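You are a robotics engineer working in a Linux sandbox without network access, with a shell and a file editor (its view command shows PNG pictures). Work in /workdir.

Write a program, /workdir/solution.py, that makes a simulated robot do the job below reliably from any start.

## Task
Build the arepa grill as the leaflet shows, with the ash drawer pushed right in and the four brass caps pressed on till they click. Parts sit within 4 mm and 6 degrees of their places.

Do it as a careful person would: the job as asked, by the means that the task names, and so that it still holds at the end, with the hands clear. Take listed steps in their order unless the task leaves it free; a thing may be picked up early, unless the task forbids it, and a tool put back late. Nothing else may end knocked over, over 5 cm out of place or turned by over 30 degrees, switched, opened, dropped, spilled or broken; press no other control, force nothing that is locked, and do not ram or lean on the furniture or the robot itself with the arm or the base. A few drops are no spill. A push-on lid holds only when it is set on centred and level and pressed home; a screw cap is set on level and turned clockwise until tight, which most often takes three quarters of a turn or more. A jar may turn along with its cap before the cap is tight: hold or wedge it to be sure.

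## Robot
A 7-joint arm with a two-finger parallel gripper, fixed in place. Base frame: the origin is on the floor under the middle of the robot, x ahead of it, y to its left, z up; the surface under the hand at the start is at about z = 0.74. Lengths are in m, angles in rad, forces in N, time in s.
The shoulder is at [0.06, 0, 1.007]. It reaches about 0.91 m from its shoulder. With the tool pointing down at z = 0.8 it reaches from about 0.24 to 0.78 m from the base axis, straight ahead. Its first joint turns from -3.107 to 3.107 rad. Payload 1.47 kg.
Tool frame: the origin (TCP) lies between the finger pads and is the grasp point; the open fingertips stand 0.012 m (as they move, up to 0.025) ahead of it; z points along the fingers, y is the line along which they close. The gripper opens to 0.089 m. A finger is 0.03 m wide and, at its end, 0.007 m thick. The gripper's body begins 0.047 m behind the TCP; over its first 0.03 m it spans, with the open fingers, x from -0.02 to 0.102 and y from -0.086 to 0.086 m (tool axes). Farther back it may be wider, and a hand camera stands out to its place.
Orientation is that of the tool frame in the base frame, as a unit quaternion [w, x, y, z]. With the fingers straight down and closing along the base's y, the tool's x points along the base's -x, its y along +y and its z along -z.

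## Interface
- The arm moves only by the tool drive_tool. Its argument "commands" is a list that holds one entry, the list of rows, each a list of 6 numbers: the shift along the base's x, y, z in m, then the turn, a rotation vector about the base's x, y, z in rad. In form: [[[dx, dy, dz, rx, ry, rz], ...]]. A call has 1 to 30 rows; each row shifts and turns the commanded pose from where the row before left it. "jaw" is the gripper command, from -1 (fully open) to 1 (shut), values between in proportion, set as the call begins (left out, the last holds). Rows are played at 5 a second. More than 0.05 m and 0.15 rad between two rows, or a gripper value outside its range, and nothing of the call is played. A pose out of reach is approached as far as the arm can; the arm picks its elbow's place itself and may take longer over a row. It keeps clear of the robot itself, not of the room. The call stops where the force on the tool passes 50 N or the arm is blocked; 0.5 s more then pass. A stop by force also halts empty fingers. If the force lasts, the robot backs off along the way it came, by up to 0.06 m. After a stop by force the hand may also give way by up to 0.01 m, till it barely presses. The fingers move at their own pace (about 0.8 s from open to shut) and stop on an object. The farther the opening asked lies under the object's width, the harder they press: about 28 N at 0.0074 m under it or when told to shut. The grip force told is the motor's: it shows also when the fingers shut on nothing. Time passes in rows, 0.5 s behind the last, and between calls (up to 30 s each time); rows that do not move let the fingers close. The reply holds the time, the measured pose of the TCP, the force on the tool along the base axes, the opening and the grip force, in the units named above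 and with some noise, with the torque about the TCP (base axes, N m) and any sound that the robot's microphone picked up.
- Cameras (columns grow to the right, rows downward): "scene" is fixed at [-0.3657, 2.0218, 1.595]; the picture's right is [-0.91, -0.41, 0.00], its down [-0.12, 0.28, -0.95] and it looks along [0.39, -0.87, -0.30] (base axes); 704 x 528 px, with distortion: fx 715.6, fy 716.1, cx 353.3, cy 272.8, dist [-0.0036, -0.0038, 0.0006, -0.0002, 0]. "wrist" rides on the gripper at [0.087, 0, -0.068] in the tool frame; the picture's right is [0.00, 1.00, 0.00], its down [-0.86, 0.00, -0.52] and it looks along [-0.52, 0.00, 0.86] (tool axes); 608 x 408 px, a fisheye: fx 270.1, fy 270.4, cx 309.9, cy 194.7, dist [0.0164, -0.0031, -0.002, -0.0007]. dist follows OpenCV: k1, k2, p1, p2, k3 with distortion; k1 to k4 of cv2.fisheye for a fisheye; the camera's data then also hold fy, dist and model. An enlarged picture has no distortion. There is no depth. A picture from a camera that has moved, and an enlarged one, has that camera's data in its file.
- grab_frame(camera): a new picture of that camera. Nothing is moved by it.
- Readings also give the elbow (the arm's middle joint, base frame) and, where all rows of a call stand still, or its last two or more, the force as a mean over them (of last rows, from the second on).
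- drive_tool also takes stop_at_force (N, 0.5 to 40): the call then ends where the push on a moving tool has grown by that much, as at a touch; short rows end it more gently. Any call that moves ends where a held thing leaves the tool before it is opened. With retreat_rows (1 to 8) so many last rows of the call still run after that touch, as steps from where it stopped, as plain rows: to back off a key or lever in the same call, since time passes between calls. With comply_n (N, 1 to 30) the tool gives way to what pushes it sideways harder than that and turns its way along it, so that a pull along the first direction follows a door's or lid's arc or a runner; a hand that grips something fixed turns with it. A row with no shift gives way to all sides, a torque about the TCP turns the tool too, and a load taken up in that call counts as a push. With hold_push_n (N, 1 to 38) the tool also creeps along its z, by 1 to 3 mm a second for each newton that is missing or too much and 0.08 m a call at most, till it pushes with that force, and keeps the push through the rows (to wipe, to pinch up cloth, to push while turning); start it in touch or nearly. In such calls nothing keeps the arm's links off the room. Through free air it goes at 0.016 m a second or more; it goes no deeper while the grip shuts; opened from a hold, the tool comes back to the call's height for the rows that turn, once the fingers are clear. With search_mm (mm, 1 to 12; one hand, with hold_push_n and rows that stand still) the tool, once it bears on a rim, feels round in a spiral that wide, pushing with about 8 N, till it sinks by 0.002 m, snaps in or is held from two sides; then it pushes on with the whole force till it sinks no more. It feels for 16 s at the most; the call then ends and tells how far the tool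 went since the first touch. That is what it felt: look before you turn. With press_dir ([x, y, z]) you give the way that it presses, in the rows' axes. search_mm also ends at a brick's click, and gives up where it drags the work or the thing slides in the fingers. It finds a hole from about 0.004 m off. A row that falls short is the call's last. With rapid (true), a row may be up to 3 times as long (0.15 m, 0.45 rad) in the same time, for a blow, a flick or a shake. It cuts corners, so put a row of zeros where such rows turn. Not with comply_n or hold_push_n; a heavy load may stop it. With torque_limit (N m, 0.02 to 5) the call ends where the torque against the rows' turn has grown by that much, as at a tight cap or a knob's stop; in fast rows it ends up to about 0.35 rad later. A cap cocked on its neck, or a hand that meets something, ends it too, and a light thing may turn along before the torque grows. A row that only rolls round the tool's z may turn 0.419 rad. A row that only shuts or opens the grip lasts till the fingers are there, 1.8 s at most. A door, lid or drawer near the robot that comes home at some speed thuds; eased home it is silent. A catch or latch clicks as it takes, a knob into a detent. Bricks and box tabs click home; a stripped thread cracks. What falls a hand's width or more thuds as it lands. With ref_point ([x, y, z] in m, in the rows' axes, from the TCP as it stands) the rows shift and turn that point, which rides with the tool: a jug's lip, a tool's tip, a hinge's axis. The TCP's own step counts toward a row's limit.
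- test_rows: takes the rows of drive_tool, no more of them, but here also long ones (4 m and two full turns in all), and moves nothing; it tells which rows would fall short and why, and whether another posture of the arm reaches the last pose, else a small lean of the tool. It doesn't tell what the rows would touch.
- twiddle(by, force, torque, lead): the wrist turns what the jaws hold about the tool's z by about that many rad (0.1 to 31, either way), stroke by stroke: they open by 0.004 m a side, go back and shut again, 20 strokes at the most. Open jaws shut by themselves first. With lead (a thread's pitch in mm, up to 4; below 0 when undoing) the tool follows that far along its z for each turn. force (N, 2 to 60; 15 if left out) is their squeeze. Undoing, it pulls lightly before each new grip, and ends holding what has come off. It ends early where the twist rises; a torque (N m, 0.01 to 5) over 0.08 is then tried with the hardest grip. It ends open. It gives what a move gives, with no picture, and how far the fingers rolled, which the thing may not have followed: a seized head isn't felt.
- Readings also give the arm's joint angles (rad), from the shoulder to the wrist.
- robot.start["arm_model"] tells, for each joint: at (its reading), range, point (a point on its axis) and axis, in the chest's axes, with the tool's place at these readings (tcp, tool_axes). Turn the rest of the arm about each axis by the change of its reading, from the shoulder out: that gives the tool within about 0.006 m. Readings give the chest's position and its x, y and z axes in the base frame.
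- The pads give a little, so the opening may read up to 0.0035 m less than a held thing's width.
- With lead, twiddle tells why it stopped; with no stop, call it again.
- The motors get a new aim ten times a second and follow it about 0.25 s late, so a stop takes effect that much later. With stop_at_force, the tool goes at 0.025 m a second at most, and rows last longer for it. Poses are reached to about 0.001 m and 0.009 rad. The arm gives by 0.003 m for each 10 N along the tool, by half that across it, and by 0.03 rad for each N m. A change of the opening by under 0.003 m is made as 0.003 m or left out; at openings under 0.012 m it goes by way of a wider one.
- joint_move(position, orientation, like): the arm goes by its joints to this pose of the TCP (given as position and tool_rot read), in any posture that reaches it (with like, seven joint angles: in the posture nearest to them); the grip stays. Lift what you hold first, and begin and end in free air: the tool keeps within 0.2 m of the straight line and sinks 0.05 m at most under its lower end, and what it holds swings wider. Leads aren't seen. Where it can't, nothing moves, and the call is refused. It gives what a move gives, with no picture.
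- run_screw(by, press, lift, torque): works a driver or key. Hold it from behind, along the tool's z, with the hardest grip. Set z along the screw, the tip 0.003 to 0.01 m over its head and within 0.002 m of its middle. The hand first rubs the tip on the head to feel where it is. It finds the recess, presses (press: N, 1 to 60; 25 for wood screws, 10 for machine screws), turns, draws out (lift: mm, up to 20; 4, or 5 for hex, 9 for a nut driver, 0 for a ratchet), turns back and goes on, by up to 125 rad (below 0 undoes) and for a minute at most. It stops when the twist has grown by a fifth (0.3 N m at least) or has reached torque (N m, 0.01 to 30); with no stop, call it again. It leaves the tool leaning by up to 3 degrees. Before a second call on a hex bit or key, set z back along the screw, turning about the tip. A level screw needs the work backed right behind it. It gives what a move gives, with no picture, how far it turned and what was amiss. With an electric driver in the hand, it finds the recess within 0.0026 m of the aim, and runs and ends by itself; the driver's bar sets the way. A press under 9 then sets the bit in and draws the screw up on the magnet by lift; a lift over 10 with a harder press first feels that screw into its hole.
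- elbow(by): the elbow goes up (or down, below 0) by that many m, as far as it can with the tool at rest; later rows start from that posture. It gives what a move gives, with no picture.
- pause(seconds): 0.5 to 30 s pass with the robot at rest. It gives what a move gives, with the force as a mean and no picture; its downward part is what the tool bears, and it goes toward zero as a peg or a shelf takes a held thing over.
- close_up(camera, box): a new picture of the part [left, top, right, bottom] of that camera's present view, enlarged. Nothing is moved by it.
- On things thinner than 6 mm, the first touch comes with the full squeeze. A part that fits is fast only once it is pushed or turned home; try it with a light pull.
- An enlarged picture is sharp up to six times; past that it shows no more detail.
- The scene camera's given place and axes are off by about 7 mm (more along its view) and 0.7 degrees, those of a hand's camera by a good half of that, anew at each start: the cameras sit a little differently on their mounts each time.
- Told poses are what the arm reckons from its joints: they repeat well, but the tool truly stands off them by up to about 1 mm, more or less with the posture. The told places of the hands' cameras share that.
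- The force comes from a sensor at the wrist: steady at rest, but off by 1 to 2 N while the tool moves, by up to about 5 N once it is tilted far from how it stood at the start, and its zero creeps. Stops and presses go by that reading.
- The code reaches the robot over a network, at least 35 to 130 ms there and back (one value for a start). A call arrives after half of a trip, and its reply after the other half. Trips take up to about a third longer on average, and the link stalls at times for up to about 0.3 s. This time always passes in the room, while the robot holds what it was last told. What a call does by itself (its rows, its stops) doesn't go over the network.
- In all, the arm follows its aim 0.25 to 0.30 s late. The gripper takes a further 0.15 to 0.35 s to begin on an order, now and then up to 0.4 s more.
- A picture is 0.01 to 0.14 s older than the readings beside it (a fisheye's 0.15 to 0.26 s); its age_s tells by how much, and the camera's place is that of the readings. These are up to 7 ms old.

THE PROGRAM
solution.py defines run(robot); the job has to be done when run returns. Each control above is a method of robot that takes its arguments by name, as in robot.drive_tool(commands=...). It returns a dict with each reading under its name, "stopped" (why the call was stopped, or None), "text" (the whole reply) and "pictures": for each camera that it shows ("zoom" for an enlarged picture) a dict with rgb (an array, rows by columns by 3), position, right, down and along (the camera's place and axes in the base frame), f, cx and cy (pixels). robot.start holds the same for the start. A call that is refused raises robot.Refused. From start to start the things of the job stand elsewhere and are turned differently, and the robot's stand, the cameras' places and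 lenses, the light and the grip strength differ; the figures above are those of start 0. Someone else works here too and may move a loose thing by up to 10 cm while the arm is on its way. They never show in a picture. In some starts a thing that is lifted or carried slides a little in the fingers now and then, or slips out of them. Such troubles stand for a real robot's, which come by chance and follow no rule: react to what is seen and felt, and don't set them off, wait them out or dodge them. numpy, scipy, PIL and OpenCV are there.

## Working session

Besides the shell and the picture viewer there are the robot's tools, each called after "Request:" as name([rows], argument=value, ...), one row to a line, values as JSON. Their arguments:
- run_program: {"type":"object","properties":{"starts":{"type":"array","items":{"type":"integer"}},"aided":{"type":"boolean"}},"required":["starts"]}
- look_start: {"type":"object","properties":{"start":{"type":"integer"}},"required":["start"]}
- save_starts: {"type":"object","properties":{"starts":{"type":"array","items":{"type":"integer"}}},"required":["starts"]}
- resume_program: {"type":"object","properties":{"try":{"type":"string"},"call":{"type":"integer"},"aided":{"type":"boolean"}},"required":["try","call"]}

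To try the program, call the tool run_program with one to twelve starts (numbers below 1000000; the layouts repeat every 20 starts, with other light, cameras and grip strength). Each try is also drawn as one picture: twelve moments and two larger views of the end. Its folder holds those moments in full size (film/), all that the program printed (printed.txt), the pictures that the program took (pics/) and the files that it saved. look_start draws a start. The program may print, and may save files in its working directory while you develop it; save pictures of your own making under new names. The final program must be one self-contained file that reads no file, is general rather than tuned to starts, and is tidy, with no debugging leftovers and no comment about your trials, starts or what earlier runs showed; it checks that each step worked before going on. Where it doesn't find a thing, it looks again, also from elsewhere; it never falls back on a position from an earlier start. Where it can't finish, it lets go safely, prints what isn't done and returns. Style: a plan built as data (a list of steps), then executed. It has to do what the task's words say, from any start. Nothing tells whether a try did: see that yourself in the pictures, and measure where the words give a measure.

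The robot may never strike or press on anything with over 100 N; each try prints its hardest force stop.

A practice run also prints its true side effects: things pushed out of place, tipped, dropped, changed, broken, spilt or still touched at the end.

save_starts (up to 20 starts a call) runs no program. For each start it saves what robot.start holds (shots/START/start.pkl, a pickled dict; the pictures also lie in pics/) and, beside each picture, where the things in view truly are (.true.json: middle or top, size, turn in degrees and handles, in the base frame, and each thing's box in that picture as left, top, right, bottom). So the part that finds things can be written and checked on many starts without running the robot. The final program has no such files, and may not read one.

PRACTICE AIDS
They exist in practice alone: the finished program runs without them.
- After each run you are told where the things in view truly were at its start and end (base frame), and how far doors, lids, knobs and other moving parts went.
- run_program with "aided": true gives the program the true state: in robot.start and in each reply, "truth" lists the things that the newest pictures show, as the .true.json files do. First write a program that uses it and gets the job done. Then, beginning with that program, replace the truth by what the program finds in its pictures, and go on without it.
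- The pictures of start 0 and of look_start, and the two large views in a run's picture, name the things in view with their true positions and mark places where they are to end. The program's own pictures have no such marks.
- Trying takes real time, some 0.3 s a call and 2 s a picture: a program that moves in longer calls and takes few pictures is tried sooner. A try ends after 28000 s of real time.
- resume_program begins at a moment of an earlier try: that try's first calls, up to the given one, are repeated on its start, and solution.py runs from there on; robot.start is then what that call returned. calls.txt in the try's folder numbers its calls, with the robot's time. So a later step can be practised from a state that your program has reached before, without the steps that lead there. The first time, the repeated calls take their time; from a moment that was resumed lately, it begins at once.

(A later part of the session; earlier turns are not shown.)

```bash
cd /workdir && cat src/30_vision.py src/35_bench.py
```

```text
# ------------------------------------------------------------------------------------- pictures

class View:
    """One picture, with its lens, its told place, and the (shape, pose) pairs of the hand in it."""

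    def __init__(self, picture, hand_shapes, mount_error):
        self.rgb = np.asarray(picture["rgb"])
        self.focal = np.array([picture["f"], picture.get("fy", picture["f"])])
        self.centre = np.array([picture["cx"], picture["cy"]])
        self.fisheye = np.array(picture["dist"]) if picture.get("model") == "fisheye" else None
        self.told = shift(*picture["position"])
        axes = np.column_stack([picture["right"], picture["down"], picture["along"]])
        self.told[:3, :3] = Rotation.from_matrix(axes).as_matrix()
        self.pose = self.told @ mount_error
        self.hand = hand_shapes
        smooth = cv2.GaussianBlur(self.rgb.astype(np.float32), (0, 0), 0.7)
        self.slopes = [cv2.Sobel(smooth, -1, *order, scale=1 / 8) for order in ((1, 0), (0, 1))]

    def lens(self, points):
        """The pixels of points that are given in the camera's axes."""
        if self.fisheye is None:
            return points[..., :2] / np.maximum(points[..., 2:], 1e-4) * self.focal + self.centre
        across = np.maximum(np.hypot(points[..., 0], points[..., 1]), 1e-12)
        angle = np.arctan2(across, points[..., 2])
        bent = angle * np.polyval(np.r_[self.fisheye[::-1], 1], np.minimum(angle, 1.4) ** 2)
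        return points[..., :2] * (bent / across)[..., None] * self.focal + self.centre

    def project(self, points):
        return self.lens(apply(inv(self.pose), points))

    def shows(self, pixels, margin=4):
        size = np.array(self.rgb.shape[1::-1])
        inside = ((pixels > margin) & (pixels < size - 1 - margin)).all(axis=-1)
        if self.fisheye is not None:
            inside &= np.linalg.norm(pixels - self.centre, axis=-1) < 0.47 * size[0]
        return inside

    def first_hits(self, rays, things):
        """Depth and normal where rays from the camera meet the hand or the (shape, pose) things."""
        depth, normal = np.full(len(rays), np.inf), np.zeros((len(rays), 3))
        for shape, pose in [*things, *self.hand]:
            far, facing = shape.cast(apply(inv(pose), self.pose[:3, 3]), rays @ pose[:3, :3])
            nearer = far < depth
            depth[nearer], normal[nearer] = far[nearer], facing[nearer] @ pose[:3, :3].T
        return depth, normal


def sample(image, pixels):
    """The image's values at an array of pixel places."""
    grid = pixels.reshape(len(pixels), -1, 2).astype(np.float32)
    values = cv2.remap(image, grid, None, cv2.INTER_LINEAR, borderMode=cv2.BORDER_REPLICATE)
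    return values.reshape(pixels.shape[:-1] + image.shape[2:])


class Trace:
    """The edges of a posed shape that a view should show, and the picture's edges beside them."""

    PITCH = 9

    def __init__(self, view, shape, pose, others):
        self.view = view
        eye = view.pose[:3, 3]
        pixel = np.linalg.norm(apply(pose, shape.middle) - eye) / view.focal[0]
        edge, fraction = shape.edge_samples(apply(inv(pose), eye), self.PITCH * pixel)
        ends = shape.corners[shape.edges[edge]]
        along = unit(ends[:, 1] - ends[:, 0]) @ pose[:3, :3].T
        local = ends[:, 0] + (ends[:, 1] - ends[:, 0]) * fraction[:, None]
        points = apply(pose, local)
        pixels = view.project(points)
        aside = np.cross(along, unit(points - eye))
        kept = np.flatnonzero(view.shows(pixels) & (np.linalg.norm(aside, axis=1) > 0.25))
        sight = points[kept] - eye
        distance = np.linalg.norm(sight, axis=1)
        (left, left_face), (right, right_face) = (
            view.first_hits(unit(sight + side * unit(aside[kept])), [(shape, pose), *others])
            for side in (-0.02 * MM, 0.02 * MM))
        unhidden = np.minimum(left, right) > distance - 0.5 * MM
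        stands_out = np.maximum(left, right) > distance + 0.7 * MM
        kept = kept[unhidden & (stands_out | ((left_face * right_face).sum(axis=1) < 0.9))]
        self.edge, self.fraction = edge[kept], fraction[kept]
        self.local, self.pixels = local[kept], pixels[kept]
        self.tangent = unit(view.project(points[kept] + 0.1 * MM * along[kept]) - self.pixels)
        self.normal = self.tangent[:, ::-1] * [1, -1]

    def offsets(self, camera_from_shape):
        """How far each sample moves across its edge, in pixels, with the shape posed otherwise."""
        return ((self.view.lens(apply(camera_from_shape, self.local)) - self.pixels) * self.normal).sum(axis=1)

    def scan(self, reach):
        """For each sample and each offset up to reach: how surely, and just where, an edge runs."""
        across = np.arange(-reach, reach + 1)
        grid = (self.pixels[:, None, None] + across[:, None, None] * self.normal[:, None, None]
                + np.linspace(-4.5, 4.5, 7)[:, None] * self.tangent[:, None, None])
        slope_x, slope_y = (sample(slope, grid) for slope in self.view.slopes)
        cos, sin = self.normal.T.astype(np.float32)[:, :, None, None, None]
        power = ((cos * slope_x + sin * slope_y).mean(axis=2) ** 2).sum(axis=2)
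        clutter = ((cos * slope_y - sin * slope_x) ** 2).mean(axis=2).sum(axis=2)
        clutter = ndimage.uniform_filter1d(clutter, 3, axis=1)
        size = np.sqrt(power)
        before, after = np.roll(size, 1, axis=1), np.roll(size, -1, axis=1)
        peak = (size > before) & (size >= after)
        peak[:, [0, -1]] = False
        sure = peak * power / (power + 2 * clutter + 0.3)
        sure *= size / (ndimage.maximum_filter1d(size, 7, axis=1) + 1e-6)
        place = across + peak * 0.5 * (after - before) / np.maximum(2 * size - before - after, 1e-6)
        return sure ** 2, place


Fit = namedtuple("Fit", "pose support samples")


def best_apart(tries, merit, rates, gap, count=20):
    """The best tries, without those that differ from a better one by less than gap pixels."""
    tries = tries[np.argsort(-merit)[:600]]
    places = tries @ np.linalg.qr(rates, mode="r").T / np.sqrt(len(rates))
    left, chosen = np.ones(len(tries), bool), []
    while left.any() and len(chosen) < count:
        chosen.append(left.argmax())
        left &= np.linalg.norm(places - places[chosen[-1]], axis=1) > gap
    return tries[chosen]


def align(traces, placings, spread, search=True):
    """Finds the numbers that lay the traces on the pictures' edges.

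    placings(numbers) gives each trace's shape in its camera's axes, and spread tells how far each
    number is expected to be off zero. Returns the numbers and, for each sample, how well an edge
    bears it out.
    """
    free = np.flatnonzero(spread)
    basis = np.diag(spread)[free]

    def offsets(scaled):
        return np.concatenate([t.offsets(p) for t, p in zip(traces, placings(scaled @ basis))])

    rates = np.column_stack([offsets(0.01 * row) / 0.01 for row in np.eye(len(free))])
    swing = np.percentile(np.linalg.norm(rates, axis=1), 90)
    reach = int(np.clip(2.2 * swing + 4, 6, 70)) if search else 5
    sure, place = (np.vstack(part) for part in zip(*(t.scan(reach) for t in traces)))
    rows = np.arange(len(sure))
    best = np.zeros(len(free))
    if search:
        rng = np.random.default_rng(0)
        few = rows[::len(rows) // 500 + 1]
        seeds, width = best[None], 1.0
        while True:
            blur = max(1.0, width * swing / (9 if len(free) <= 3 else 5))
            bell = -np.arange(-3 * int(blur), 3 * int(blur) + 1) ** 2 / (2 * blur ** 2)
            field = np.exp(ndimage.grey_dilation(np.log(sure[few] + 1e-6), structure=bell[None]))
            field[:, [0, -1]] = 0
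            tries = np.vstack([seeds, rng.choice(seeds, 2000) + width * rng.standard_normal((2000, len(free)))])
            columns = np.clip(np.rint(tries @ rates[few].T).astype(int) + reach, 0, 2 * reach)
            merit = field[np.arange(len(few)), columns].mean(axis=1) * np.exp(-0.01 * (tries ** 2).sum(axis=1))
            seeds = best_apart(tries, merit, rates, blur)
            if width * swing < 1.5:
                break
            width *= 0.45
        best = seeds[0]
    for blur in (1.5, 1.2, 1.0, 0.8, 0.7, 0.7):
        miss = place - offsets(best)[:, None]
        pull = sure * np.exp(-miss ** 2 / (2 * blur ** 2))
        nearest = pull.argmax(axis=1)
        weight = pull[rows, nearest]
        stiffness = (rates.T * weight) @ rates + np.eye(len(free))
        best = best + np.linalg.solve(stiffness, rates.T @ (weight * miss[rows, nearest]) - best)
    borne = (sure * (np.abs(place - offsets(best)[:, None]) < 1.5)).max(axis=1)
    return best @ basis, np.minimum(borne / 0.4, 1)


def fit(shape, pose, views, spread, others=(), pivot=None, search=True):
    """Moves a shape, from the given pose, onto its edges in the views.

    spread gives the expected shifts and turns along the axes of pivot, a frame within the shape.
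    """
    pivot = np.eye(4) if pivot is None else pivot
    borne = np.zeros(0)
    for scale in (1.0, 0.25, 0.0) if search else (0.0,):
        traces = [t for t in (Trace(view, shape, pose, others) for view in views) if len(t.local)]
        if sum(len(t.local) for t in traces) < 8:
            return Fit(pose, 0.0, 0)

        def moved(numbers):
            return pose @ pivot @ twist(numbers) @ inv(pivot)

        numbers, borne = align(traces, lambda n: [inv(t.view.pose) @ moved(n) for t in traces],
                               np.asarray(spread) * (scale or 0.25), search=scale > 0)
        pose = moved(numbers)
    return Fit(pose, borne.mean(), len(borne))


def fit_mount(views, shape, pose):
    """How the camera truly sits on the hand, from views of one flat-lying thing from several sides.

    Returns the mount's error, the thing's pose, and how well the poorest view bears them out.
    """
    spread = np.r_[4 * MM, 4 * MM, 5 * MM, np.full(3, 0.4 * DEG), 8 * MM, 8 * MM, 1.5 * DEG]
    loose = np.r_[12 * MM, 12 * MM, 5 * MM, 0.4 * DEG, 0.4 * DEG, 2 * DEG]
    marks = [view.project(apply(fit(shape, pose, [view], loose).pose, shape.corners)) for view in views]
    error = np.eye(4)

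    def corrected(numbers):
        return error @ twist(numbers), pose @ flat(*numbers[6:8], 0, numbers[8])

    def placings(numbers):
        mount, place = corrected(numbers)
        return [inv(view.told @ mount) @ place for view in views]

    def misses(scaled):
        pixels = [view.lens(apply(placing, shape.corners)) for view, placing in zip(views, placings(scaled * spread))]
        return np.r_[0.3 * scaled, np.ravel(pixels) - np.ravel(marks)]

    error, pose = corrected(optimize.least_squares(misses, np.zeros(9), loss="soft_l1").x * spread)
    for _ in range(2):
        for view in views:
            view.pose = view.told @ error
        traces = [Trace(view, shape, pose, ()) for view in views]
        numbers, borne = align(traces, placings, 0.2 * spread)
        error, pose = corrected(numbers)
    shares = np.split(borne, np.cumsum([len(trace.local) for trace in traces])[:-1])
    return error, pose, min(share.mean() for share in shares)

# ------------------------------------------------------------------------- the bench from above

CELL = 2.5 * MM
GRID_X, GRID_Y = np.arange(0.15, 1.1, CELL), np.arange(-0.85, 0.85, CELL)
GRID = np.stack(np.meshgrid(GRID_X, GRID_Y, indexing="ij"), axis=-1)


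def cell_of(points):
    cells = np.rint((np.asarray(points)[..., :2] - GRID[0, 0]) / CELL).astype(int)
    return np.clip(cells, 0, np.array(GRID.shape[:2]) - 1)


def values_at(grid, points):
    return grid[tuple(np.moveaxis(cell_of(points), -1, 0))]


def disc(radius):
    cells = int(round(radius / CELL))
    return (np.hypot(*np.mgrid[-cells:cells + 1, -cells:cells + 1]) <= cells + 0.3).astype(np.uint8)


def grown(mask, radius):
    return cv2.dilate(mask.astype(np.uint8), disc(radius)) > 0


def shrunk(mask, radius):
    return ~grown(~mask, radius)


def filled(size, cells):
    """A mask of the convex hull of some cells."""
    hull = cv2.convexHull(np.ascontiguousarray(cells[:, ::-1], np.int32))
    return cv2.fillConvexPoly(np.zeros(size, np.uint8), hull, 1) > 0


def footprint(shape, pose):
    return np.any([filled(GRID.shape[:2], cell_of(apply(pose, solid))) for solid in shape.solids], axis=0)


def hidden_by(view, things):
    """The pixels of a view that the (shape, pose) things cover."""
    mask = np.zeros(view.rgb.shape[:2], bool)
    for shape, pose in things:
        for solid in shape.solids:
            points = np.vstack([solid] + [(solid + corner) / 2 for corner in solid[:16]])
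            pixels = np.clip(view.project(apply(pose, points)), -2000, 2000)
            mask |= filled(mask.shape, np.rint(pixels[:, ::-1]))
    return mask


def distance_from(mask):
    """How far each cell lies from the mask; below zero within it."""
    if not mask.any():
        return np.ones(mask.shape)
    return CELL * (ndimage.distance_transform_edt(~mask) - ndimage.distance_transform_edt(mask))


def tint(colours, one, other):
    return np.log((colours[..., one] + 6) / (colours[..., other] + 6))


def top_view(view, height, hiders=()):
    """A view's colours on a level plane, and how near it was to each cell (zero where it didn't see)."""
    points = np.dstack([GRID, np.full(GRID.shape[:2], height)])
    pixels = view.project(points)
    hidden = ndimage.maximum_filter(hidden_by(view, [*view.hand, *hiders]), 9)
    seen = view.shows(pixels) & (sample(hidden.astype(np.float32), pixels) == 0)
    colours = sample(cv2.GaussianBlur(view.rgb.astype(np.float32), (0, 0), 0.8), pixels)
    return colours, seen / np.linalg.norm(points - view.pose[:3, 3], axis=2)


def darkened(colours, painted):
    """Where it is much darker than the paint round about."""
    light, weight = np.log(colours[..., 1] + 6), painted
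    for _ in range(3):
        total, count = (cv2.GaussianBlur(part.astype(np.float32), (0, 0), 24) for part in (light * weight, weight))
        usual = total / (count + 1e-6)
        weight = painted & (light > usual - 0.15)
    return cv2.GaussianBlur(light - usual, (0, 0), 1.5) < -0.33


class Bench:
    """What some views show of the bench: its painted top, and the things that lie on it."""

    PLANE = 12 * MM

    def __init__(self, views, height):
        self.views, self.height = views, height
        colours, nearness = map(np.array, zip(*(top_view(view, height + self.PLANE) for view in views)))
        nearest = nearness.argmax(axis=0)[None]
        self.colours = np.take_along_axis(colours, nearest[..., None], axis=0)[0]
        self.seen = nearness.max(axis=0) > 0
        near = nearness.max(axis=0) > np.percentile(nearness.max(axis=0)[self.seen], 50)
        self.paint = np.percentile(tint(self.colours, 0, 1)[near], 20)
        painted = (nearness > 0) & (tint(colours, 0, 1) < 0.42 * self.paint)
        bare = np.array([mask & ~darkened(image, mask) for image, mask in zip(colours, painted)])
        self.covered = self.seen & ~np.take_along_axis(bare, nearest, axis=0)[0]

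    def top_and_clutter(self, things):
        """The cells of the bench's top, and those where something other than the given things stands."""
        seen = bare = np.zeros_like(self.seen)
        for view in self.views:
            colours, nearness = top_view(view, self.height, things)
            seen, bare = seen | (nearness > 0), bare | (nearness > 0) & (tint(colours, 0, 1) < 0.4 * self.paint)
        patches, count = ndimage.label(shrunk(grown(bare, 5 * MM), 20 * MM))
        sizes = np.bincount(patches.ravel())
        top = grown(filled(bare.shape, np.argwhere((patches > 0) & (sizes[patches] > 0.05 * sizes[1:].max()))), 15 * MM)
        return top, grown(shrunk(seen & ~bare & shrunk(top, 10 * MM), 12 * MM), 12 * MM)

    def candidates(self, name, taken, count):
        """The likeliest poses of a large part that lies flat, going by its outline alone."""
        covered = (self.covered & ~taken).astype(np.float32)[::2, ::2]
        bare = (self.seen & ~self.covered).astype(np.float32)[::2, ::2]
        yaws, scores = np.arange(0, 360 if name == "drawer" else 180, 5) * DEG, []
        for yaw in yaws:
            inside = np.any([filled((91, 91), np.rint(apply(turn(z=yaw), solid)[:, :2] / (2 * CELL)) + 45)
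                             for solid in SHAPES[name].solids], axis=0)
            whole = ndimage.binary_closing(inside, iterations=2)
            rim = ndimage.binary_dilation(whole, iterations=4) & ~ndimage.binary_dilation(whole)
            border = whole & ~ndimage.binary_erosion(whole, iterations=4)
            inner = inside / inside.sum() + border / border.sum()
            scores.append(cv2.filter2D(covered, -1, inner / 2) + cv2.filter2D(bare, -1, rim / rim.sum()))
        scores = np.array(scores)
        peaks = np.argwhere((scores == ndimage.maximum_filter(scores, (7, 9, 9), mode="wrap")) & (scores > 1.15))
        peaks = peaks[np.argsort(-scores[tuple(peaks.T)])[:count]]
        return [(flat(*GRID[2 * i, 2 * j], self.height, yaws[k]), scores[k, i, j] / 2) for k, i, j in peaks]

    def find(self, name, shape, others=()):
        """The likely poses of a large part, the surest first; the others are (shape, pose) pairs that are
        known already."""
        taken = np.any([np.zeros_like(self.seen)] + [footprint(*other) for other in others], axis=0)
        found = []
        for (start, outline), angle in itertools.product(self.candidates(name, taken, 4), LOOKALIKES.get(name, [0])):
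            views = sorted(self.views, key=lambda view: apart(view.pose, start)[0])[:2]
            pose, support, _ = fit(shape, start @ turn(z=angle * DEG), views, [7 * MM, 7 * MM, 0, 0, 0, 3 * DEG])
            found.append((support * outline, pose))
        return [pose for merit, pose in sorted(found, key=lambda pair: -pair[0]) if merit > 0.22]

    def caps(self, others):
        """The poses of the brass caps that lie about clear of the other things, the surest first."""
        taken = grown(np.any([footprint(*other) for other in others], axis=0), 5 * MM)
        brass = (tint(self.colours, 1, 2) > 0.45) & (np.abs(tint(self.colours, 0, 1) - 0.1) < 0.4)
        inside = disc(12 * MM)
        ring = disc(27 * MM) - np.pad(disc(20 * MM), 3)
        score = (cv2.filter2D((brass & self.seen & ~taken).astype(np.float32), -1, inside / inside.sum())
                 - cv2.filter2D((self.covered & ~taken).astype(np.float32), -1, ring / ring.sum()))
        score = ndimage.gaussian_filter(score, 1)
        peaks = np.argwhere((score == ndimage.maximum_filter(score, 11)) & (score > 0.25))
        return [shift(*GRID[i, j], self.height) for i, j in peaks[np.argsort(-score[tuple(peaks.T)])]
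                if np.linalg.norm(GRID[i, j] - SHOULDER[:2]) < 0.85]
```

```bash
cd /workdir && cat src/40_arm.py src/45_scene.py
```

```text
# ------------------------------------------------------------------------------------------ arm

FULL_OPENING = 0.0888
SHOULDER = np.array([0.06, 0.0, 1.007])
CAMERA_SLANT = 31 * DEG
STILL = np.zeros(6)


class Trouble(Exception):
    """A step did not go as it should."""


def hand(point, yaw, lean=0.0):
    """A tool pose, fingers down. The camera is on the side that yaw points to; lean swings the
    fingers toward that side."""
    return flat(*point, yaw) @ turn(x=np.pi) @ turn(y=lean)


def heading(tool):
    """The yaw of a tool pose."""
    return np.arctan2(tool[0, 1], -tool[1, 1])


def bearing(pose):
    """The direction from the shoulder to a pose, seen from above."""
    return np.arctan2(pose[1, 3], pose[0, 3] - SHOULDER[0])


def wrist_roll(tool):
    """About how far the last joint is turned in this pose."""
    return wrap(bearing(tool @ shift(z=-0.2)) - heading(tool))


def stretch(tool):
    """How far the wrist is from the shoulder in this pose."""
    axis = tool[:3, 2]
    out = tool[:3, 3] - 0.247 * axis - SHOULDER
    return np.hypot(np.linalg.norm(np.cross(out, axis)) - 0.076, out @ axis)


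def within_reach(tool):
    return 0.14 < stretch(tool) < 0.638 and abs(wrist_roll(tool)) < 163 * DEG


def pulled_in(tool):
    """The pose, shifted level toward the arm's base, or away from it, as far as the reach demands."""
    for _ in range(100):
        if 0.16 < stretch(tool) < 0.638:
            break
        tool = shift(*np.sign(0.4 - stretch(tool)) * 4 * MM * unit(tool[:2, 3] - SHOULDER[:2])) @ tool
    return tool


class Arm:
    """The robot's controls in terms of poses."""

    def __init__(self, robot):
        self.robot, self.sounds = robot, ""
        self.read(robot.start)
        self.aim = self.pose
        self.mount_error = np.eye(4)
        self.wide = View(robot.start["pictures"]["wrist"], [], self.mount_error)
        self.mount = inv(self.pose) @ self.wide.told

    def read(self, reply):
        self.pose = shift(*reply["position"])
        self.pose[:3, :3] = Rotation.from_quat(np.roll(reply["tool_rot"], -1)).as_matrix()
        self.opening = reply["grip_width"]
        self.force, self.torque = np.array(reply.get("mean force", reply["wrist_force"])), reply["wrist_torque"]
        self.twisted, self.roll = abs(reply["joint angles"][2]) > 1.3, reply["joint angles"][-1]
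        self.stopped, self.text = reply["stopped"], reply["text"]
        self.sounds += reply.get("heard", "")

    def drive(self, rows, **options):
        """Plays the rows; tells whether all of them were played."""
        for first in range(0, len(rows), 30):
            some = rows[first:first + 30]
            self.read(self.robot.drive_tool(commands=[[list(map(float, row)) for row in some]], **options))
            if self.stopped or "out of reach" in self.text:
                self.aim = self.pose
                if self.stopped:
                    return False
                raise Trouble("a pose is out of reach")
            for row in some:
                self.aim = stepped(self.aim, row)
        return True

    def rows_through(self, goals, pace):
        """Rows that lead through the poses, each leg eased in and out, within the wrist's roll."""
        rows, start, roll = [], self.aim, self.roll
        for goal in goals:
            swing = wrap(heading(goal) - heading(start))
            roll += wrap(wrist_roll(goal) - wrist_roll(start) + swing) - swing
            if abs(roll) > 185 * DEG:
                swing, roll = swing + np.sign(roll) * 2 * np.pi, wrap(roll)
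            rest = step_between(start, stepped(goal, np.r_[0, 0, 0, 0, 0, -swing]))
            count = int(max(np.linalg.norm(rest[:3]) / 0.048, (abs(swing) + np.linalg.norm(rest[3:])) / 0.145) / pace) + 1
            shares = np.r_[0.5, np.ones(count - 1), 0.5] if count > 1 else np.ones(1)
            last = start
            for done in np.cumsum(shares) / shares.sum():
                here = stepped(stepped(start, rest * done), np.r_[0, 0, 0, 0, 0, swing * done])
                rows.append(step_between(last, here))
                last = here
            start = goal
        return rows

    def move(self, *goals, pace=1.0, opening=None):
        """Goes through free air and comes to rest."""
        options = {} if opening is None else {"jaw": 1 - 2 * opening / FULL_OPENING}
        if not self.drive(self.rows_through(goals, pace) + [STILL, STILL], **options):
            raise Trouble("the arm was stopped on its way")
        self.aim = self.pose

    def settle(self, goal):
        """Goes through free air to a pose near by, and corrects what is left over."""
        for _ in range(3):
            distance, angle = apart(self.pose, goal)
            if distance < 0.6 * MM and angle < 0.5 * DEG:
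                break
            self.move(goal, pace=0.5)

    def feel(self, goal, force, stride=5 * MM, **options):
        """Goes straight and slowly toward a pose till the push has grown by force; tells whether
        it got there."""
        step = step_between(self.aim, goal)
        count = int(max(np.linalg.norm(step[:3]) / stride, np.linalg.norm(step[3:]) / 0.05)) + 1
        return self.drive([step / count] * count, stop_at_force=force, **options)

    def grip(self, opening):
        self.drive([STILL], jaw=1 - 2 * opening / FULL_OPENING)

    def unfold(self, goal):
        """Goes to a pose with the elbow straight up, whatever the posture was."""
        like = [float(bearing(goal)), 0, 0, 1.5, 0, 1.5, float(wrist_roll(goal))]
        orientation = np.roll(Rotation.from_matrix(goal[:3, :3]).as_quat(), 1)
        self.read(self.robot.joint_move(position=goal[:3, 3].tolist(), orientation=orientation.tolist(), like=like))
        self.aim = self.pose

    def view(self, picture):
        return View(picture, [(finger_shape(round(self.opening, 3)), self.pose)], self.mount_error)

    def look(self):
        """The hand camera's whole picture."""
        self.wide = self.view(self.robot.grab_frame(camera="wrist")["pictures"]["wrist"])
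        self.mount = inv(self.pose) @ self.wide.told
        return self.wide

    def look_at(self, points, margin=8):
        """An enlarged picture that holds the points."""
        size = np.array(self.wide.rgb.shape[1::-1])
        pixels = self.wide.lens(apply(inv(self.pose @ self.mount @ self.mount_error), points))
        pixels = np.clip(pixels, self.wide.centre - 190, self.wide.centre + 190)
        middle = (pixels.min(axis=0) + pixels.max(axis=0)) / 2
        half = np.maximum(np.ptp(pixels, axis=0) / 2 + margin, 45)
        frame = np.r_[np.maximum(middle - half, 0), np.minimum(middle + half, size)]
        return self.view(self.robot.close_up(camera="wrist", box=[int(v) for v in frame])["pictures"]["zoom"])

# ------------------------------------------------------------------------------- what is known

class Thing:
    """A part or a fixture. Its pose is kept relative to what carries it, if anything does."""

    def __init__(self, name, pose, carrier=None):
        self.name, self.shape, self.carrier = name, SHAPES[name], carrier
        self.pose = pose

    @property
    def pose(self):
        return self.local if self.carrier is None else self.carrier.pose @ self.local

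    @pose.setter
    def pose(self, pose):
        self.local = pose if self.carrier is None else inv(self.carrier.pose) @ pose

    def hand_over(self, carrier):
        pose, self.carrier = self.pose, carrier
        self.pose = pose

    def corners(self):
        return apply(self.pose, self.shape.corners)


class Scene:
    """The things of the job, the bench's top, and the clutter that has to be left alone."""

    def __init__(self, height):
        self.height, self.things = height, []
        self.to_edge = self.to_clutter = np.ones(GRID.shape[:2])

    def named(self, *names):
        return [thing for thing in self.things if thing.name in names]

    def group(self, thing):
        """A thing and all that it carries."""
        return [other for other in self.things if thing in (other, other.carrier)]

    def group_shape(self, thing):
        return loaded_shape(thing.name, [(other.name, other.local) for other in self.things if other.carrier is thing])

    def solids(self, without=()):
        return [(thing.shape, thing.pose) for thing in self.things if thing not in without]

    def cover(self, things):
        return np.any([np.zeros(GRID.shape[:2], bool)] + [footprint(t.shape, t.pose) for t in things], axis=0)

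    def clutter_heights(self):
        return np.clip(0.08 - 2 * self.to_clutter, 0.08, 0.22)

    def skyline(self, without):
        """How high above the bench things stand in and round each cell."""
        heights = np.where(self.to_clutter < 0, self.clutter_heights(), 0).astype(np.float32)
        for shape, pose in self.solids(without):
            for solid in (apply(pose, solid) for solid in shape.solids):
                under = filled(heights.shape, cell_of(solid))
                heights[under] = np.maximum(heights[under], solid[:, 2].max() - self.height)
        return cv2.dilate(heights, disc(20 * MM))

    def room(self, tool, opening, solids):
        """How much room the hand has to spare among the solids, the clutter and the bench."""
        points, needed = hand_points(round(opening, 3))
        points = apply(tool, points)
        above = points[:, 2] - self.height
        aside, over = values_at(self.to_clutter, points) - 10 * MM, above - values_at(self.clutter_heights(), points)
        gaps = np.minimum(above, np.maximum(aside, over))
        for shape, pose in solids:
            local = apply(inv(pose), points)
            near = np.flatnonzero(shape.beside(local, 20 * MM))
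            gaps[near] = np.minimum(gaps[near], shape.distance(local[near]))
        return (gaps - needed).min()


# ---------------------------------------------------------------------------------------- grips

# pose: the tool's pose in the part. entry: the same as the fingers go in and out.
Grip = namedtuple("Grip", "cost pose entry width opening")


def grips(point, yaws, width, opening, leans=(0,), cost=0.0):
    """Grips with the fingertips at a point of a part; millimetres and degrees."""
    poses = [(lean, hand(np.array(point) * MM, yaw * DEG, lean * DEG) @ shift(z=-fingertip(width * MM)))
             for yaw in yaws for lean in leans]
    return [Grip(cost + abs(lean) / 30, pose, pose, width * MM, opening * MM) for lean, pose in poses]


def face_grips():
    """Grips on the faces of a panel. Those that lean along the panel reach a little farther."""
    return [grip for yaw, (lean, depth) in itertools.product((0, 180), ((0, 32), (25, 24), (45, 15)))
            for grip in grips((25 * np.sin(lean * DEG) * np.cos(yaw * DEG), 0, PANEL_TOP - depth), [yaw], 3, 26, [lean])]


def tooth_grips():
    """Grips on the middle tooth of a side panel. They can lean across the panel, and so reach farthest."""
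    return [grip for lean in (15, 25, 35)
            for grip in grips((0, 0, NOTCH_FLOOR + 1 + 1.5 * np.tan(lean * DEG)), (90, 270), 19, 23, [lean], 1.5)]


def wall_grips():
    """Grips on the drawer's walls; they do to carry it, but not to slide it in."""
    walls = [((0, DRAWER_BACK - 1.3), 0, 1.0), ((0, DRAWER_FRONT + 1.3), 0, 1.0), ((73.5, 14), 90, 0.8), ((-73.5, 14), 90, 0.8)]
    found = []
    for (middle, along, length), side, lean, offset in itertools.product(walls, (0, 180), (0, 20, 35, 48), (0, 20, 42)):
        yaw = (along + side) * DEG
        x, y = np.array(middle) + (12 - offset * length) * np.array([np.cos(yaw), np.sin(yaw)])
        found += grips((x, y, 4.5 + 15 * np.sin(lean * DEG)), [along + side], 2.6, 26, [lean], 0.5 + offset / 25)
    return found


def rib_grips(sense):
    """Grips on the ribs of the base. A pinch does to slide it (sense 0) but not to turn it; for that the
    fingers stay apart, and bear on the rib from either side like a spanner."""
    found = []
    for middle, along, width in (((0, STOP_Y), 0, 5), ((RAIL_X, 0), 90, 7.2), ((-RAIL_X, 0), 90, 7.2)):
        for yaw, offset in itertools.product((along, along + 180), [0] if sense else range(-40, 41, 20)):
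            point = apply(flat(*middle, PLATE_TOP + 2, along * DEG), [offset, 0, 0])
            if sense:
                bearing_on, loose = grips(point, (yaw + 62 * sense, yaw + 48 * sense), 70, 70)
                found.append(bearing_on._replace(entry=loose.pose))
            else:
                found += grips(point, [yaw], width, 26)
    return found


# grips: those with which the part can be put in its place. turns: the yaws that leave it looking the
# same. mouth: how far above its seat it meets the grill. play: how far above its seat it may be let
# go. lift: how far it is drawn out of its packing.
Kind = namedtuple("Kind", "grips turns mouth play lift")
QUARTERS, HALVES, TWELFTHS = range(0, 360, 90), (0, 180), range(0, 360, 30)
KINDS = {
    "post": Kind(grips((0, 0, 78), QUARTERS, 22, 42), QUARTERS, 20 * MM, 9 * MM, 25 * MM),
    "side panel": Kind(face_grips() + tooth_grips(), HALVES, 95 * MM, 12 * MM, 25 * MM),
    "end panel": Kind(face_grips(), HALVES, 95 * MM, 12 * MM, 25 * MM),
    "drawer": Kind(grips((0, KNOB_Y - 5, 7.5), [-90], 30, 50, (-18,)), [0], 10 * MM, 25 * MM, 10 * MM),
    "grate": Kind(grips((0, 0, 22), (90, 270), 11.4, 40, (0, 20)), HALVES, 67 * MM, 12 * MM, 10 * MM),
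    "bar": Kind(grips((0, 0, -4.5), (90, 270), 9.8, 18), HALVES, 10 * MM, 5.5 * MM, 15 * MM),
    "cap": Kind(grips((0, 0, 3), TWELFTHS, 28, 48), TWELFTHS, 8 * MM, 6.5 * MM, 10 * MM),
}
CARRYING_GRIPS = {name: kind.grips for name, kind in KINDS.items()} | {"drawer": KINDS["drawer"].grips + wall_grips()}
BACK_OFF = shift(z=-58 * MM)


def usable(scene, grip, tool, solids, rise):
    """Whether the hand can come to a pose, work there, and rise from it."""
    return (all(within_reach(pose) for pose in (tool, tool @ BACK_OFF, shift(z=rise) @ tool))
            and scene.room(tool, grip.opening, solids) > 0)


def choose_grip(scene, part, choices, goals, start=None):
    """The best grip that serves where the part is and at one of the goals, with that goal; or None."""
    kind, others = KINDS[part.name], scene.solids(without=[part])
    start = part.pose if start is None else start
    pairs = [(grip.cost + 0.3 * abs(wrist_roll(start @ grip.pose)) + 0.3 * abs(wrist_roll(goal @ grip.pose)), i, j)
             for i, grip in enumerate(choices) if within_reach(start @ grip.pose) for j, goal in enumerate(goals)]
    ruled_out = set()
    for _, i, j in sorted(pairs):
        grip, goal = choices[i], goals[j]
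        if i in ruled_out or not usable(scene, grip, start @ grip.pose, [*others, (part.shape, start)], kind.lift):
            ruled_out.add(i)
        elif usable(scene, grip, goal @ grip.pose, [*others, (part.shape, goal)], kind.mouth + 20 * MM):
            return grip, goal
    return None


# ------------------------------------------------------------------------- room on the bench

COARSE = GRID[::2, ::2]


def lattice(x, y, spacing=12):
    """Points that fill a rectangle, given as for box()."""
    (x0, y0, _), (x1, y1, _) = box(x, y, 0)[[0, -1]]
    xs, ys = (np.linspace(a, b, int((b - a) / spacing) + 2) for a, b in ((x0, x1), (y0, y1)))
    return MM * np.array([(x, y, 0) for x in xs for y in ys])


def least_under(field, points, yaws):
    """For each yaw and each coarse cell: the field's least value under the points, laid there."""
    field, result = field[::2, ::2].astype(np.float32), []
    for yaw in yaws:
        cells = np.rint(apply(turn(z=yaw), points)[:, :2] / (2 * CELL)).astype(int)
        kernel = np.zeros([2 * np.abs(cells).max() + 1] * 2, np.uint8)
        kernel[tuple((cells + len(kernel) // 2).T)] = 1
        result.append(cv2.erode(field, kernel))
    return np.array(result)


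def free_spots(scene, part, kept_free):
    """Poses in which a part can lie on the bench with room round it, the nearest first."""
    others = [thing for thing in scene.things if thing is not part]
    field = np.minimum.reduce([distance_from(scene.cover(others)), distance_from(kept_free) + 15 * MM,
                               scene.to_clutter - 15 * MM, scene.to_edge + 10 * MM])
    low, high = part.shape.corners.min(axis=0) / MM, part.shape.corners.max(axis=0) / MM
    yaws = yaw_of(part.pose) + (np.zeros(1) if part.name == "cap" else np.array(TWELFTHS) * DEG)
    room = least_under(field, lattice((low[0], high[0]), (low[1], high[1])), yaws)[:, ::4, ::4]
    places = COARSE[::4, ::4]
    out = np.linalg.norm(places - SHOULDER[:2], axis=2)
    cost = (np.linalg.norm(places - part.pose[:2, 3], axis=2) + 0.05 * np.abs(wrap(yaws - yaws[0]))[:, None, None]
            + 10 * np.maximum(45 * MM - room, 0) + 3 * np.maximum(out - 0.58, 0))
    spots = np.argwhere((room > 10 * MM) & (out > 0.28) & (out < 0.78))
    return [flat(*places[i, j], scene.height, yaws[k]) for k, i, j in spots[np.argsort(cost[tuple(spots.T)])]]


BASE_AREA = lattice(125, 90)
LANE_AREA = lattice(78, (-245, -90))
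DRAWER_SEAT = part_pose(0, STOP_Y - 2.5 - DRAWER_BACK, PLATE_TOP)
DRAWER_RUN = 145 * MM


def workable(base, spare=0):
    """Whether the arm reaches all of the grill, and can slide the drawer in, with the base so posed."""
    knob = base @ DRAWER_SEAT @ KINDS["drawer"].grips[0].pose
    entry = base @ shift(y=-DRAWER_RUN, z=0.06) @ DRAWER_SEAT @ KINDS["drawer"].grips[0].pose
    corners = apply(base, box(SOCKET_X, SOCKET_Y, (240, 240))[::2] * MM)
    return (max(abs(wrist_roll(knob)), abs(wrist_roll(entry))) < (160 - 10 * spare) * DEG
            and 0.17 + 0.02 * spare < stretch(entry) < 0.6
            and all(stretch(hand(corner, 0)) < 0.62 - 0.02 * spare for corner in corners))


SENSES = (None, 0, 1, -1)


def shortest_ways(allowed, toll, start):
    """The cost of the way from start to each allowed (yaw, x, y) cell, and the node before each node.

    Each cell has a node for each of the SENSES: let go, being slid, being turned left, or right."""
    count = len(toll)
    nodes, cells = np.full(allowed.shape, -1, np.int32), np.arange(count, dtype=np.int32)
    nodes[allowed] = cells
    ends = np.tile(cells[:, None], (len(SENSES), 1, 10))
    lengths = np.full(ends.shape, 0.1)
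    for layer, sense in list(enumerate(SENSES))[1:]:
        ends[0, :, layer] += layer * count
        for link, move in enumerate(itertools.product([sense], (-1, 0, 1), (-1, 0, 1))):
            end = np.roll(nodes, np.negative(move), axis=(0, 1, 2))[allowed]
            end = np.where(end < 0, cells, end)
            ends[layer, :, link] = layer * count + end
            lengths[layer, :, link] = np.linalg.norm(np.multiply(move, (8, 5, 5))) * MM * toll[end]
    graph = sparse.csr_matrix((lengths.ravel(), ends.ravel(), np.arange(0, ends.size + 1, 10, dtype=np.int32)))
    way, before = csgraph.dijkstra(graph, indices=nodes[start], return_predecessors=True)
    return way[:count], before


def base_route(scene):
    """The legs, each a sense and a list of poses, by which the base is brought to where it can be built
    up with the drawer's lane free.

    The route keeps off what is fixed. Caps and the grate are gone round where that is cheap."""
    base = scene.named("base")[0]
    about = [thing for thing in scene.things if thing not in scene.group(base)]
    yaws = yaw_of(base.pose) + np.arange(0, 360, 5) * DEG
    fixed = scene.cover([thing for thing in about if thing.name not in ("cap", "grate")])
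    fixed = np.minimum(distance_from(fixed), scene.to_clutter - 10 * MM)
    grate = distance_from(scene.cover([thing for thing in about if thing.name == "grate"]))
    room, inland = least_under(fixed, BASE_AREA, yaws), scene.to_edge[::2, ::2]
    start = (0, *np.rint((base.pose[:2, 3] - COARSE[0, 0]) / (2 * CELL)).astype(int))
    allowed = ((room > min(room[start], 3 * MM) - 3 * MM) & (inland > min(0.09, inland[start[1:]] - 5 * MM))
               & (np.linalg.norm(COARSE - base.pose[:2, 3], axis=2) < 0.22))
    k, i, j = np.nonzero(allowed)
    places, angles = COARSE[i, j] - COARSE[start[1:]] + base.pose[:2, 3], yaws[k]

    def lack(field, area, wanted):
        return np.clip(1 - least_under(field, area, yaws)[allowed] / wanted, 0, 1) ** 2

    def caps_near(area, wanted):
        count = 0
        for cap in (thing for thing in about if thing.name == "cap"):
            local = ((cap.pose[:2, 3] - places) @ [1, 1j]) * np.exp(-1j * angles)
            local = np.column_stack([local.real, local.imag])
            gap = np.linalg.norm(local - np.clip(local, area[0, :2], area[-1, :2]), axis=1)
            count = count + np.clip((wanted - gap) / (12 * MM) + 1, 0, 1)
        return count

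    toll = (1 + 25 * np.clip(1 - room[allowed] / 0.02, 0, 1.5) ** 2 + 6 * caps_near(BASE_AREA, 0.022)
            + 8 * lack(grate, BASE_AREA, 0.02))
    way, before = shortest_ways(allowed, toll, start)
    unfit = (6 * lack(fixed, BASE_AREA, 0.025) + 12 * lack(fixed, LANE_AREA, 0.025)
             + 8 * lack(scene.to_clutter, BASE_AREA, 0.04) + 6 * lack(scene.to_edge, BASE_AREA, 0.015)
             + 0.5 * (caps_near(BASE_AREA, 0.056) + caps_near(LANE_AREA, 0.022))
             + lack(grate, BASE_AREA, 0.02) + lack(grate, LANE_AREA, 0.02) + 0.5 * (way > 0))
    goals = np.flatnonzero((np.abs(wrap(angles + 90 * DEG)) < 70 * DEG) & np.isfinite(way))
    for node in goals[np.argsort((way + unfit)[goals])]:
        if workable(flat(*places[node], scene.height, angles[node]), spare=way[node] > 0):
            path, legs = [node], []
            while before[path[0]] >= 0:
                path.insert(0, before[path[0]])
            for sense, leg in itertools.groupby(path, lambda node: SENSES[node // len(way)]):
                cells = np.array(list(leg)) % len(way)
                steps = np.pad(np.column_stack([places[cells], np.unwrap(angles[cells])]), ((2, 2), (0, 0)), mode="edge")
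                steps = ndimage.gaussian_filter1d(steps, 1.2, axis=0)
                legs.append((sense, [flat(x, y, scene.height, yaw) for x, y, yaw in steps]))
            return legs[1::2]
    raise Trouble("there is no room to build the grill")


def working_area(route):
    """The cells that the base sweeps along some poses, and those that the hand needs round the last."""
    def area(pose, points):
        return filled(GRID.shape[:2], cell_of(apply(pose, points)))

    swept = grown(np.any([area(pose, BASE_AREA) for pose in route], axis=0) | area(route[-1], LANE_AREA), 12 * MM)
    return swept, grown(area(route[-1], BASE_AREA), 40 * MM)
```

```bash
cd /workdir && sed -n 1,260p src/50_job.py
```

```text
# -------------------------------------------------------------------------------------- the job

BENCH_HEIGHT = 0.74
CRUISE = 0.165
SEEN, PLAINLY_SEEN = 0.45, 0.72
DRAWER_PUSH = grips((0, -93.3, 5), [-90], 0, 0, (-18,))[0].pose


def spreads(*rows):
    """Expected shifts (millimetres) and turns (degrees) of a thing: the usual ones, then wider ones."""
    return np.array(rows) * np.repeat([MM, DEG], 3)


FROM_ABOVE = spreads([7, 7, 0, 0, 0, 3.5], [16, 16, 0, 0, 0, 8])
UNDERFOOT = spreads([2.5, 2.5, 0, 0, 0, 1.2], [8, 8, 0, 0, 0, 4])
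LYING = spreads([4, 4, 1, 0, 0, 2], [12, 12, 1, 0, 0, 6])
STANDING = spreads([3, 3, 0.7, 1.2, 0.7, 1.5], [5, 5, 3, 3, 2, 3])
CRADLED = spreads([0.8, 1.5, 0.3, 0, 0, 0.3], [2, 3, 1, 0.5, 0, 1])
IN_HAND = spreads([1.2, 0.7, 1, 0.7, 0.6, 0.7], [4, 0.7, 4, 1, 3, 1], [9, 0.7, 9, 1, 9, 1])
AT_REST = {"post": STANDING, "side panel": STANDING, "end panel": STANDING, "bar": CRADLED,
           "drawer": LYING, "grate": LYING, "cap": LYING * [1, 1, 1, 0, 0, 0]}


class Builder:
    """Carries out the steps of the plan."""

    def __init__(self, robot):
        self.arm, self.scene = Arm(robot), Scene(BENCH_HEIGHT)
        self.base = self.held = self.held_by = self.taken_from = self.seat = None
        self.fitted = []

    # ------------------------------------------------------------------------------ getting about

    def raised(self, tool, clearance=CRUISE):
        """The pose, lifted till the hand is so far above the bench."""
        lowest = apply(tool, hand_points(round(self.arm.opening, 3))[0])[:, 2].min()
        return pulled_in(shift(z=max(self.scene.height + clearance - lowest, 0)) @ tool)

    def crossing(self, goal):
        """Poses that lead from above the tool to above a goal. The empty hand goes over the whole kit; a
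        part is carried no higher than the things on its way demand."""
        arm, scene, held = self.arm, self.scene, self.held
        rows = arm.rows_through([goal], 0.6 if held else 0.9)
        poses = np.array([pulled_in(pose) for pose in itertools.accumulate(rows, stepped, initial=arm.aim)])
        points, floor = hand_points(round(arm.opening, 3))[0], scene.skyline(without=[held]) + 20 * MM
        if held:
            points = np.vstack([points, apply(held.local, held.shape.skin(8 * MM))])
        else:
            floor = np.maximum(floor, CRUISE)
        lacking = np.array([(scene.height + values_at(floor, way) - way[:, 2]).max() for way in (apply(p, points) for p in poses)])
        lacking[[0, -1]] = np.maximum(lacking[[0, -1]], 0)
        least = poses[:, 2, 3] + lacking
        arch = np.minimum(np.maximum.accumulate(least), np.maximum.accumulate(least[::-1])[::-1])
        count = np.arange(len(arch))
        poses[:, 2, 3] = (arch - 25 * MM * np.maximum(np.abs(count - count[:, None]) - 1, 0)).max(axis=1)
        return [pulled_in(pose) for pose in poses]

    def travel(self, goal, opening=None):
        """Rises, crosses the bench, and comes down to a pose."""
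        arm = self.arm
        if self.held:
            opening = None
        elif arm.twisted:
            self.unfold()
        if opening is not None and abs(opening - arm.opening) > 2 * MM:
            arm.move(self.raised(arm.aim))
        arm.move(*self.crossing(goal), goal, pace=0.9 if self.held else 1.0, opening=opening)

    def unfold(self):
        """Rises well clear of the bench, and gives the arm its plainest posture."""
        arm, out = self.arm, bearing(self.arm.pose)
        arm.move(self.raised(arm.aim), self.raised(arm.aim, 0.3))
        arm.unfold(hand(apply(flat(*SHOULDER[:2], self.scene.height, out), [0.44, 0, 0.33]), out))

    def vantage(self, thing, height=0.22):
        """A pose from which the camera looks down on a thing; the more steeply, the farther out it is."""
        out = bearing(thing.pose)
        lean = np.interp(np.linalg.norm(thing.pose[:2, 3] - SHOULDER[:2]), [0.33, 0.5], [0, CAMERA_SLANT])
        spot = apply(flat(*thing.pose[:2, 3], self.scene.height, out), [-0.02 - 0.09 * lean, 0, height])
        return self.raised(hand(spot, out, lean))

    # ------------------------------------------------------------------------------------ looking

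    def sight(self, thing, view, choices, pivot=None):
        """Fits a thing, with all that it carries, to a view; tells how surely it is there, if at all."""
        shape, others = self.scene.group_shape(thing), self.scene.solids(without=self.scene.group(thing))
        best = Fit(thing.pose, 0.0, 0)
        for spread in choices:
            if best.support < PLAINLY_SEEN or thing is self.held:
                found = fit(shape, thing.pose, [view], spread, others, pivot)
                best = found if found.support > best.support + 0.07 else best
        if best.support > SEEN:
            thing.pose = best.pose
            return best.support
        return 0.0

    def close_up(self, thing, margin=8):
        return self.arm.look_at(np.vstack([other.corners() for other in self.scene.group(thing)]), margin)

    def glance(self, thing, turns=(0,)):
        """Whether a thing lies on the bench about where it was, after one of the turns, as seen from here."""
        view, last, found = self.close_up(thing, 14), thing.pose, []
        for angle in turns:
            thing.pose = flat(*last[:2, 3], self.scene.height, yaw_of(last) + angle * DEG)
            found.append((self.sight(thing, view, FROM_ABOVE), thing.pose))
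        support, thing.pose = max(found, key=lambda pair: pair[0])
        return support > 0

    def inspect(self, thing, turns=(0,)):
        """The same, as seen from right above it."""
        self.travel(self.vantage(thing, 0.26 if thing is self.base and self.fitted else 0.22), FULL_OPENING)
        return self.glance(thing, turns)

    def scan(self):
        """Views of the whole bench from above."""
        stations = [hand((0.52, y, self.scene.height + 0.37), 0, CAMERA_SLANT) for y in np.linspace(0.44, -0.44, 5)]
        views = []
        for station in stations if self.arm.pose[1, 3] > 0 else stations[::-1]:
            self.travel(station, FULL_OPENING)
            views.append(self.arm.look())
        return views

    def locate(self, thing, turns=(0,)):
        """Finds a thing on the bench: where it was, else round about, else anywhere."""
        if self.inspect(thing, turns):
            return
        last, others = thing.pose, self.scene.solids(without=self.scene.group(thing))
        for look_round in (lambda: [self.arm.look()], self.scan):
            bench = Bench(look_round(), self.scene.height)
            found = bench.caps(others) if thing.name == "cap" else bench.find(thing.name, self.scene.group_shape(thing), others)
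            for thing.pose in sorted(found[:4], key=lambda pose: apart(pose, last)[0] > 0.15)[:3]:
                if self.inspect(thing, LOOKALIKES.get(thing.name, [0])):
                    return
        thing.pose = last
        raise Trouble(f"the {thing.name} was not found")

    def look_round_base(self):
        """Makes sure of where the base is, and of the loose parts near it."""
        if self.held:
            self.put_down(self.taken_from)
        self.locate(self.base)
        near = [part for part in self.scene.named("grate", "cap", "drawer")
                if part.carrier is None and apart(part.pose, self.base.pose)[0] < 0.3]
        for part in [part for part in near if not self.glance(part)]:
            self.locate(part)

    def calibrate(self):
        """Learns how the camera sits on the hand, and, by touch, how high the bench is."""
        arm, base, views = self.arm, self.base, []
        out = bearing(base.pose)
        for yaw, lean in ((-90 * DEG, 0), (0, 0), (90 * DEG, 0), (0, CAMERA_SLANT)):
            spot = apply(flat(*base.pose[:3, 3], out + yaw), [-0.02 - 0.04 * lean, 0, 0.22 - 0.05 * lean])
            self.travel(pulled_in(hand(spot, out + yaw, lean)), FULL_OPENING)
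            views.append(self.close_up(base, 14))
        _, base.pose, support = fit_mount(views, base.shape, base.pose)
        if support < SEEN:
            raise Trouble("the base is not where it was")
        touch = hand(apply(base.pose, [0, 0, PLATE_TOP * MM + fingertip(0)]), out)
        self.travel(shift(z=15 * MM) @ touch, 0.0)
        untouched = arm.feel(shift(z=-7 * MM) @ touch, 4, stride=1.5 * MM)
        error = arm.pose[2, 3] - touch[2, 3]
        arm.move(shift(z=40 * MM) @ touch)
        if untouched or abs(error) > 6 * MM:
            raise Trouble("the base was not felt where it was seen")
        self.scene.height += error
        arm.mount_error, base.pose, _ = fit_mount(views, base.shape, shift(z=error) @ base.pose)

    def survey(self):
        """Finds all the parts, and what else is on the bench."""
        scene = self.scene = Scene(self.scene.height)

        def add(name):
            for pose in bench.find(name, loaded_shape(name, PACKED.get(name, ())), scene.solids()):
                thing = Thing(name, pose)
                scene.things += [thing, *(Thing(part, pose @ place, thing) for part, place in PACKED.get(name, ()))]
                return thing
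            raise Trouble(f"the {name} was not found")

        views = self.scan()
        bench = Bench(views, scene.height)
        self.base = add("base")
        self.calibrate()
        for view in views:
            view.pose = view.told @ self.arm.mount_error
        bench = Bench(views, scene.height)
        found = [add(name) for name in ("rack", "grate", "drawer", "holder")]
        caps = bench.caps(scene.solids())[:4]
        if len(caps) < 4:
            raise Trouble("not all the caps were found")
        scene.things += [Thing("cap", pose) for pose in caps]
        top, clutter = bench.top_and_clutter(scene.solids())
        scene.to_edge, scene.to_clutter = distance_from(~top), distance_from(clutter)
        for thing in *found, self.base:
            self.locate(thing, LOOKALIKES.get(thing.name, [0]))

    # ------------------------------------------------------------------------ taking and leaving

    def reach_in(self, tool):
        """Brings the open fingers from just behind a pose to it."""
        self.arm.settle(tool @ BACK_OFF)
        if not self.arm.feel(tool, 8):
            self.arm.move(tool @ BACK_OFF, pace=0.4)
            raise Trouble("the fingers met something")

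    def pinch(self, grip):
        self.arm.grip(0)
        if not 0.4 * grip.width < self.arm.opening or abs(self.arm.opening - grip.width) > 4 * MM:
            self.open_and_leave(grip)
            raise Trouble("the fingers did not close on the part")

    def open_and_leave(self, grip):
        self.arm.grip(min(max(grip.opening, self.arm.opening + 4 * MM), FULL_OPENING))
        self.arm.move(pulled_in(self.arm.aim @ BACK_OFF), pace=0.4)

    def take(self, part, grip):
        arm, carrier = self.arm, part.carrier
        self.travel(part.pose @ grip.pose @ BACK_OFF, grip.opening)
        if not self.sight(part, self.close_up(part), AT_REST[part.name]):
            self.locate(part.carrier or part)
            raise Trouble(f"the {part.name} was not where it had been")
        self.reach_in(part.pose @ grip.pose)
        self.pinch(grip)
        self.held, self.held_by, self.taken_from = part, grip, part.pose
        part.carrier, part.local, arm.sounds = arm, inv(grip.pose), ""
        if not arm.feel(shift(z=KINDS[part.name].lift) @ arm.aim, 30) and not self.lost_hold:
            arm.feel(self.holding(self.taken_from), 10)
            self.let_go(carrier)
            raise Trouble(f"the {part.name} did not come free")

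    def let_go(self, carrier=None):
        self.held.hand_over(carrier)
        self.held = None
        self.open_and_leave(self.held_by)

    @property
    def lost_hold(self):
        return self.held is not None and self.arm.opening < 0.4 * self.held_by.width

    def holding(self, pose):
        """The tool's pose that gives the held part this pose."""
        return pose @ inv(self.held.local)

    def check_hold(self, view):
        if not self.sight(self.held, view, IN_HAND, pivot=inv(self.held.local)):
            raise Trouble(f"the {self.held.name} is not seen in the fingers")

    def put_down(self, spot):
        """Lays the held part on the bench."""
        part = self.held
        self.travel(self.holding(shift(z=30 * MM) @ spot))
        self.arm.feel(self.holding(shift(z=-4 * MM) @ spot), 4)
        self.let_go()
        part.pose = spot

    def set_aside(self, part, kept_free, suits=lambda spot: True):
        """Moves a loose part to a free spot that suits."""
        for spot in free_spots(self.scene, part, kept_free)[:400]:
            choice = suits(spot) and choose_grip(self.scene, part, CARRYING_GRIPS[part.name], [spot])
            if choice:
```

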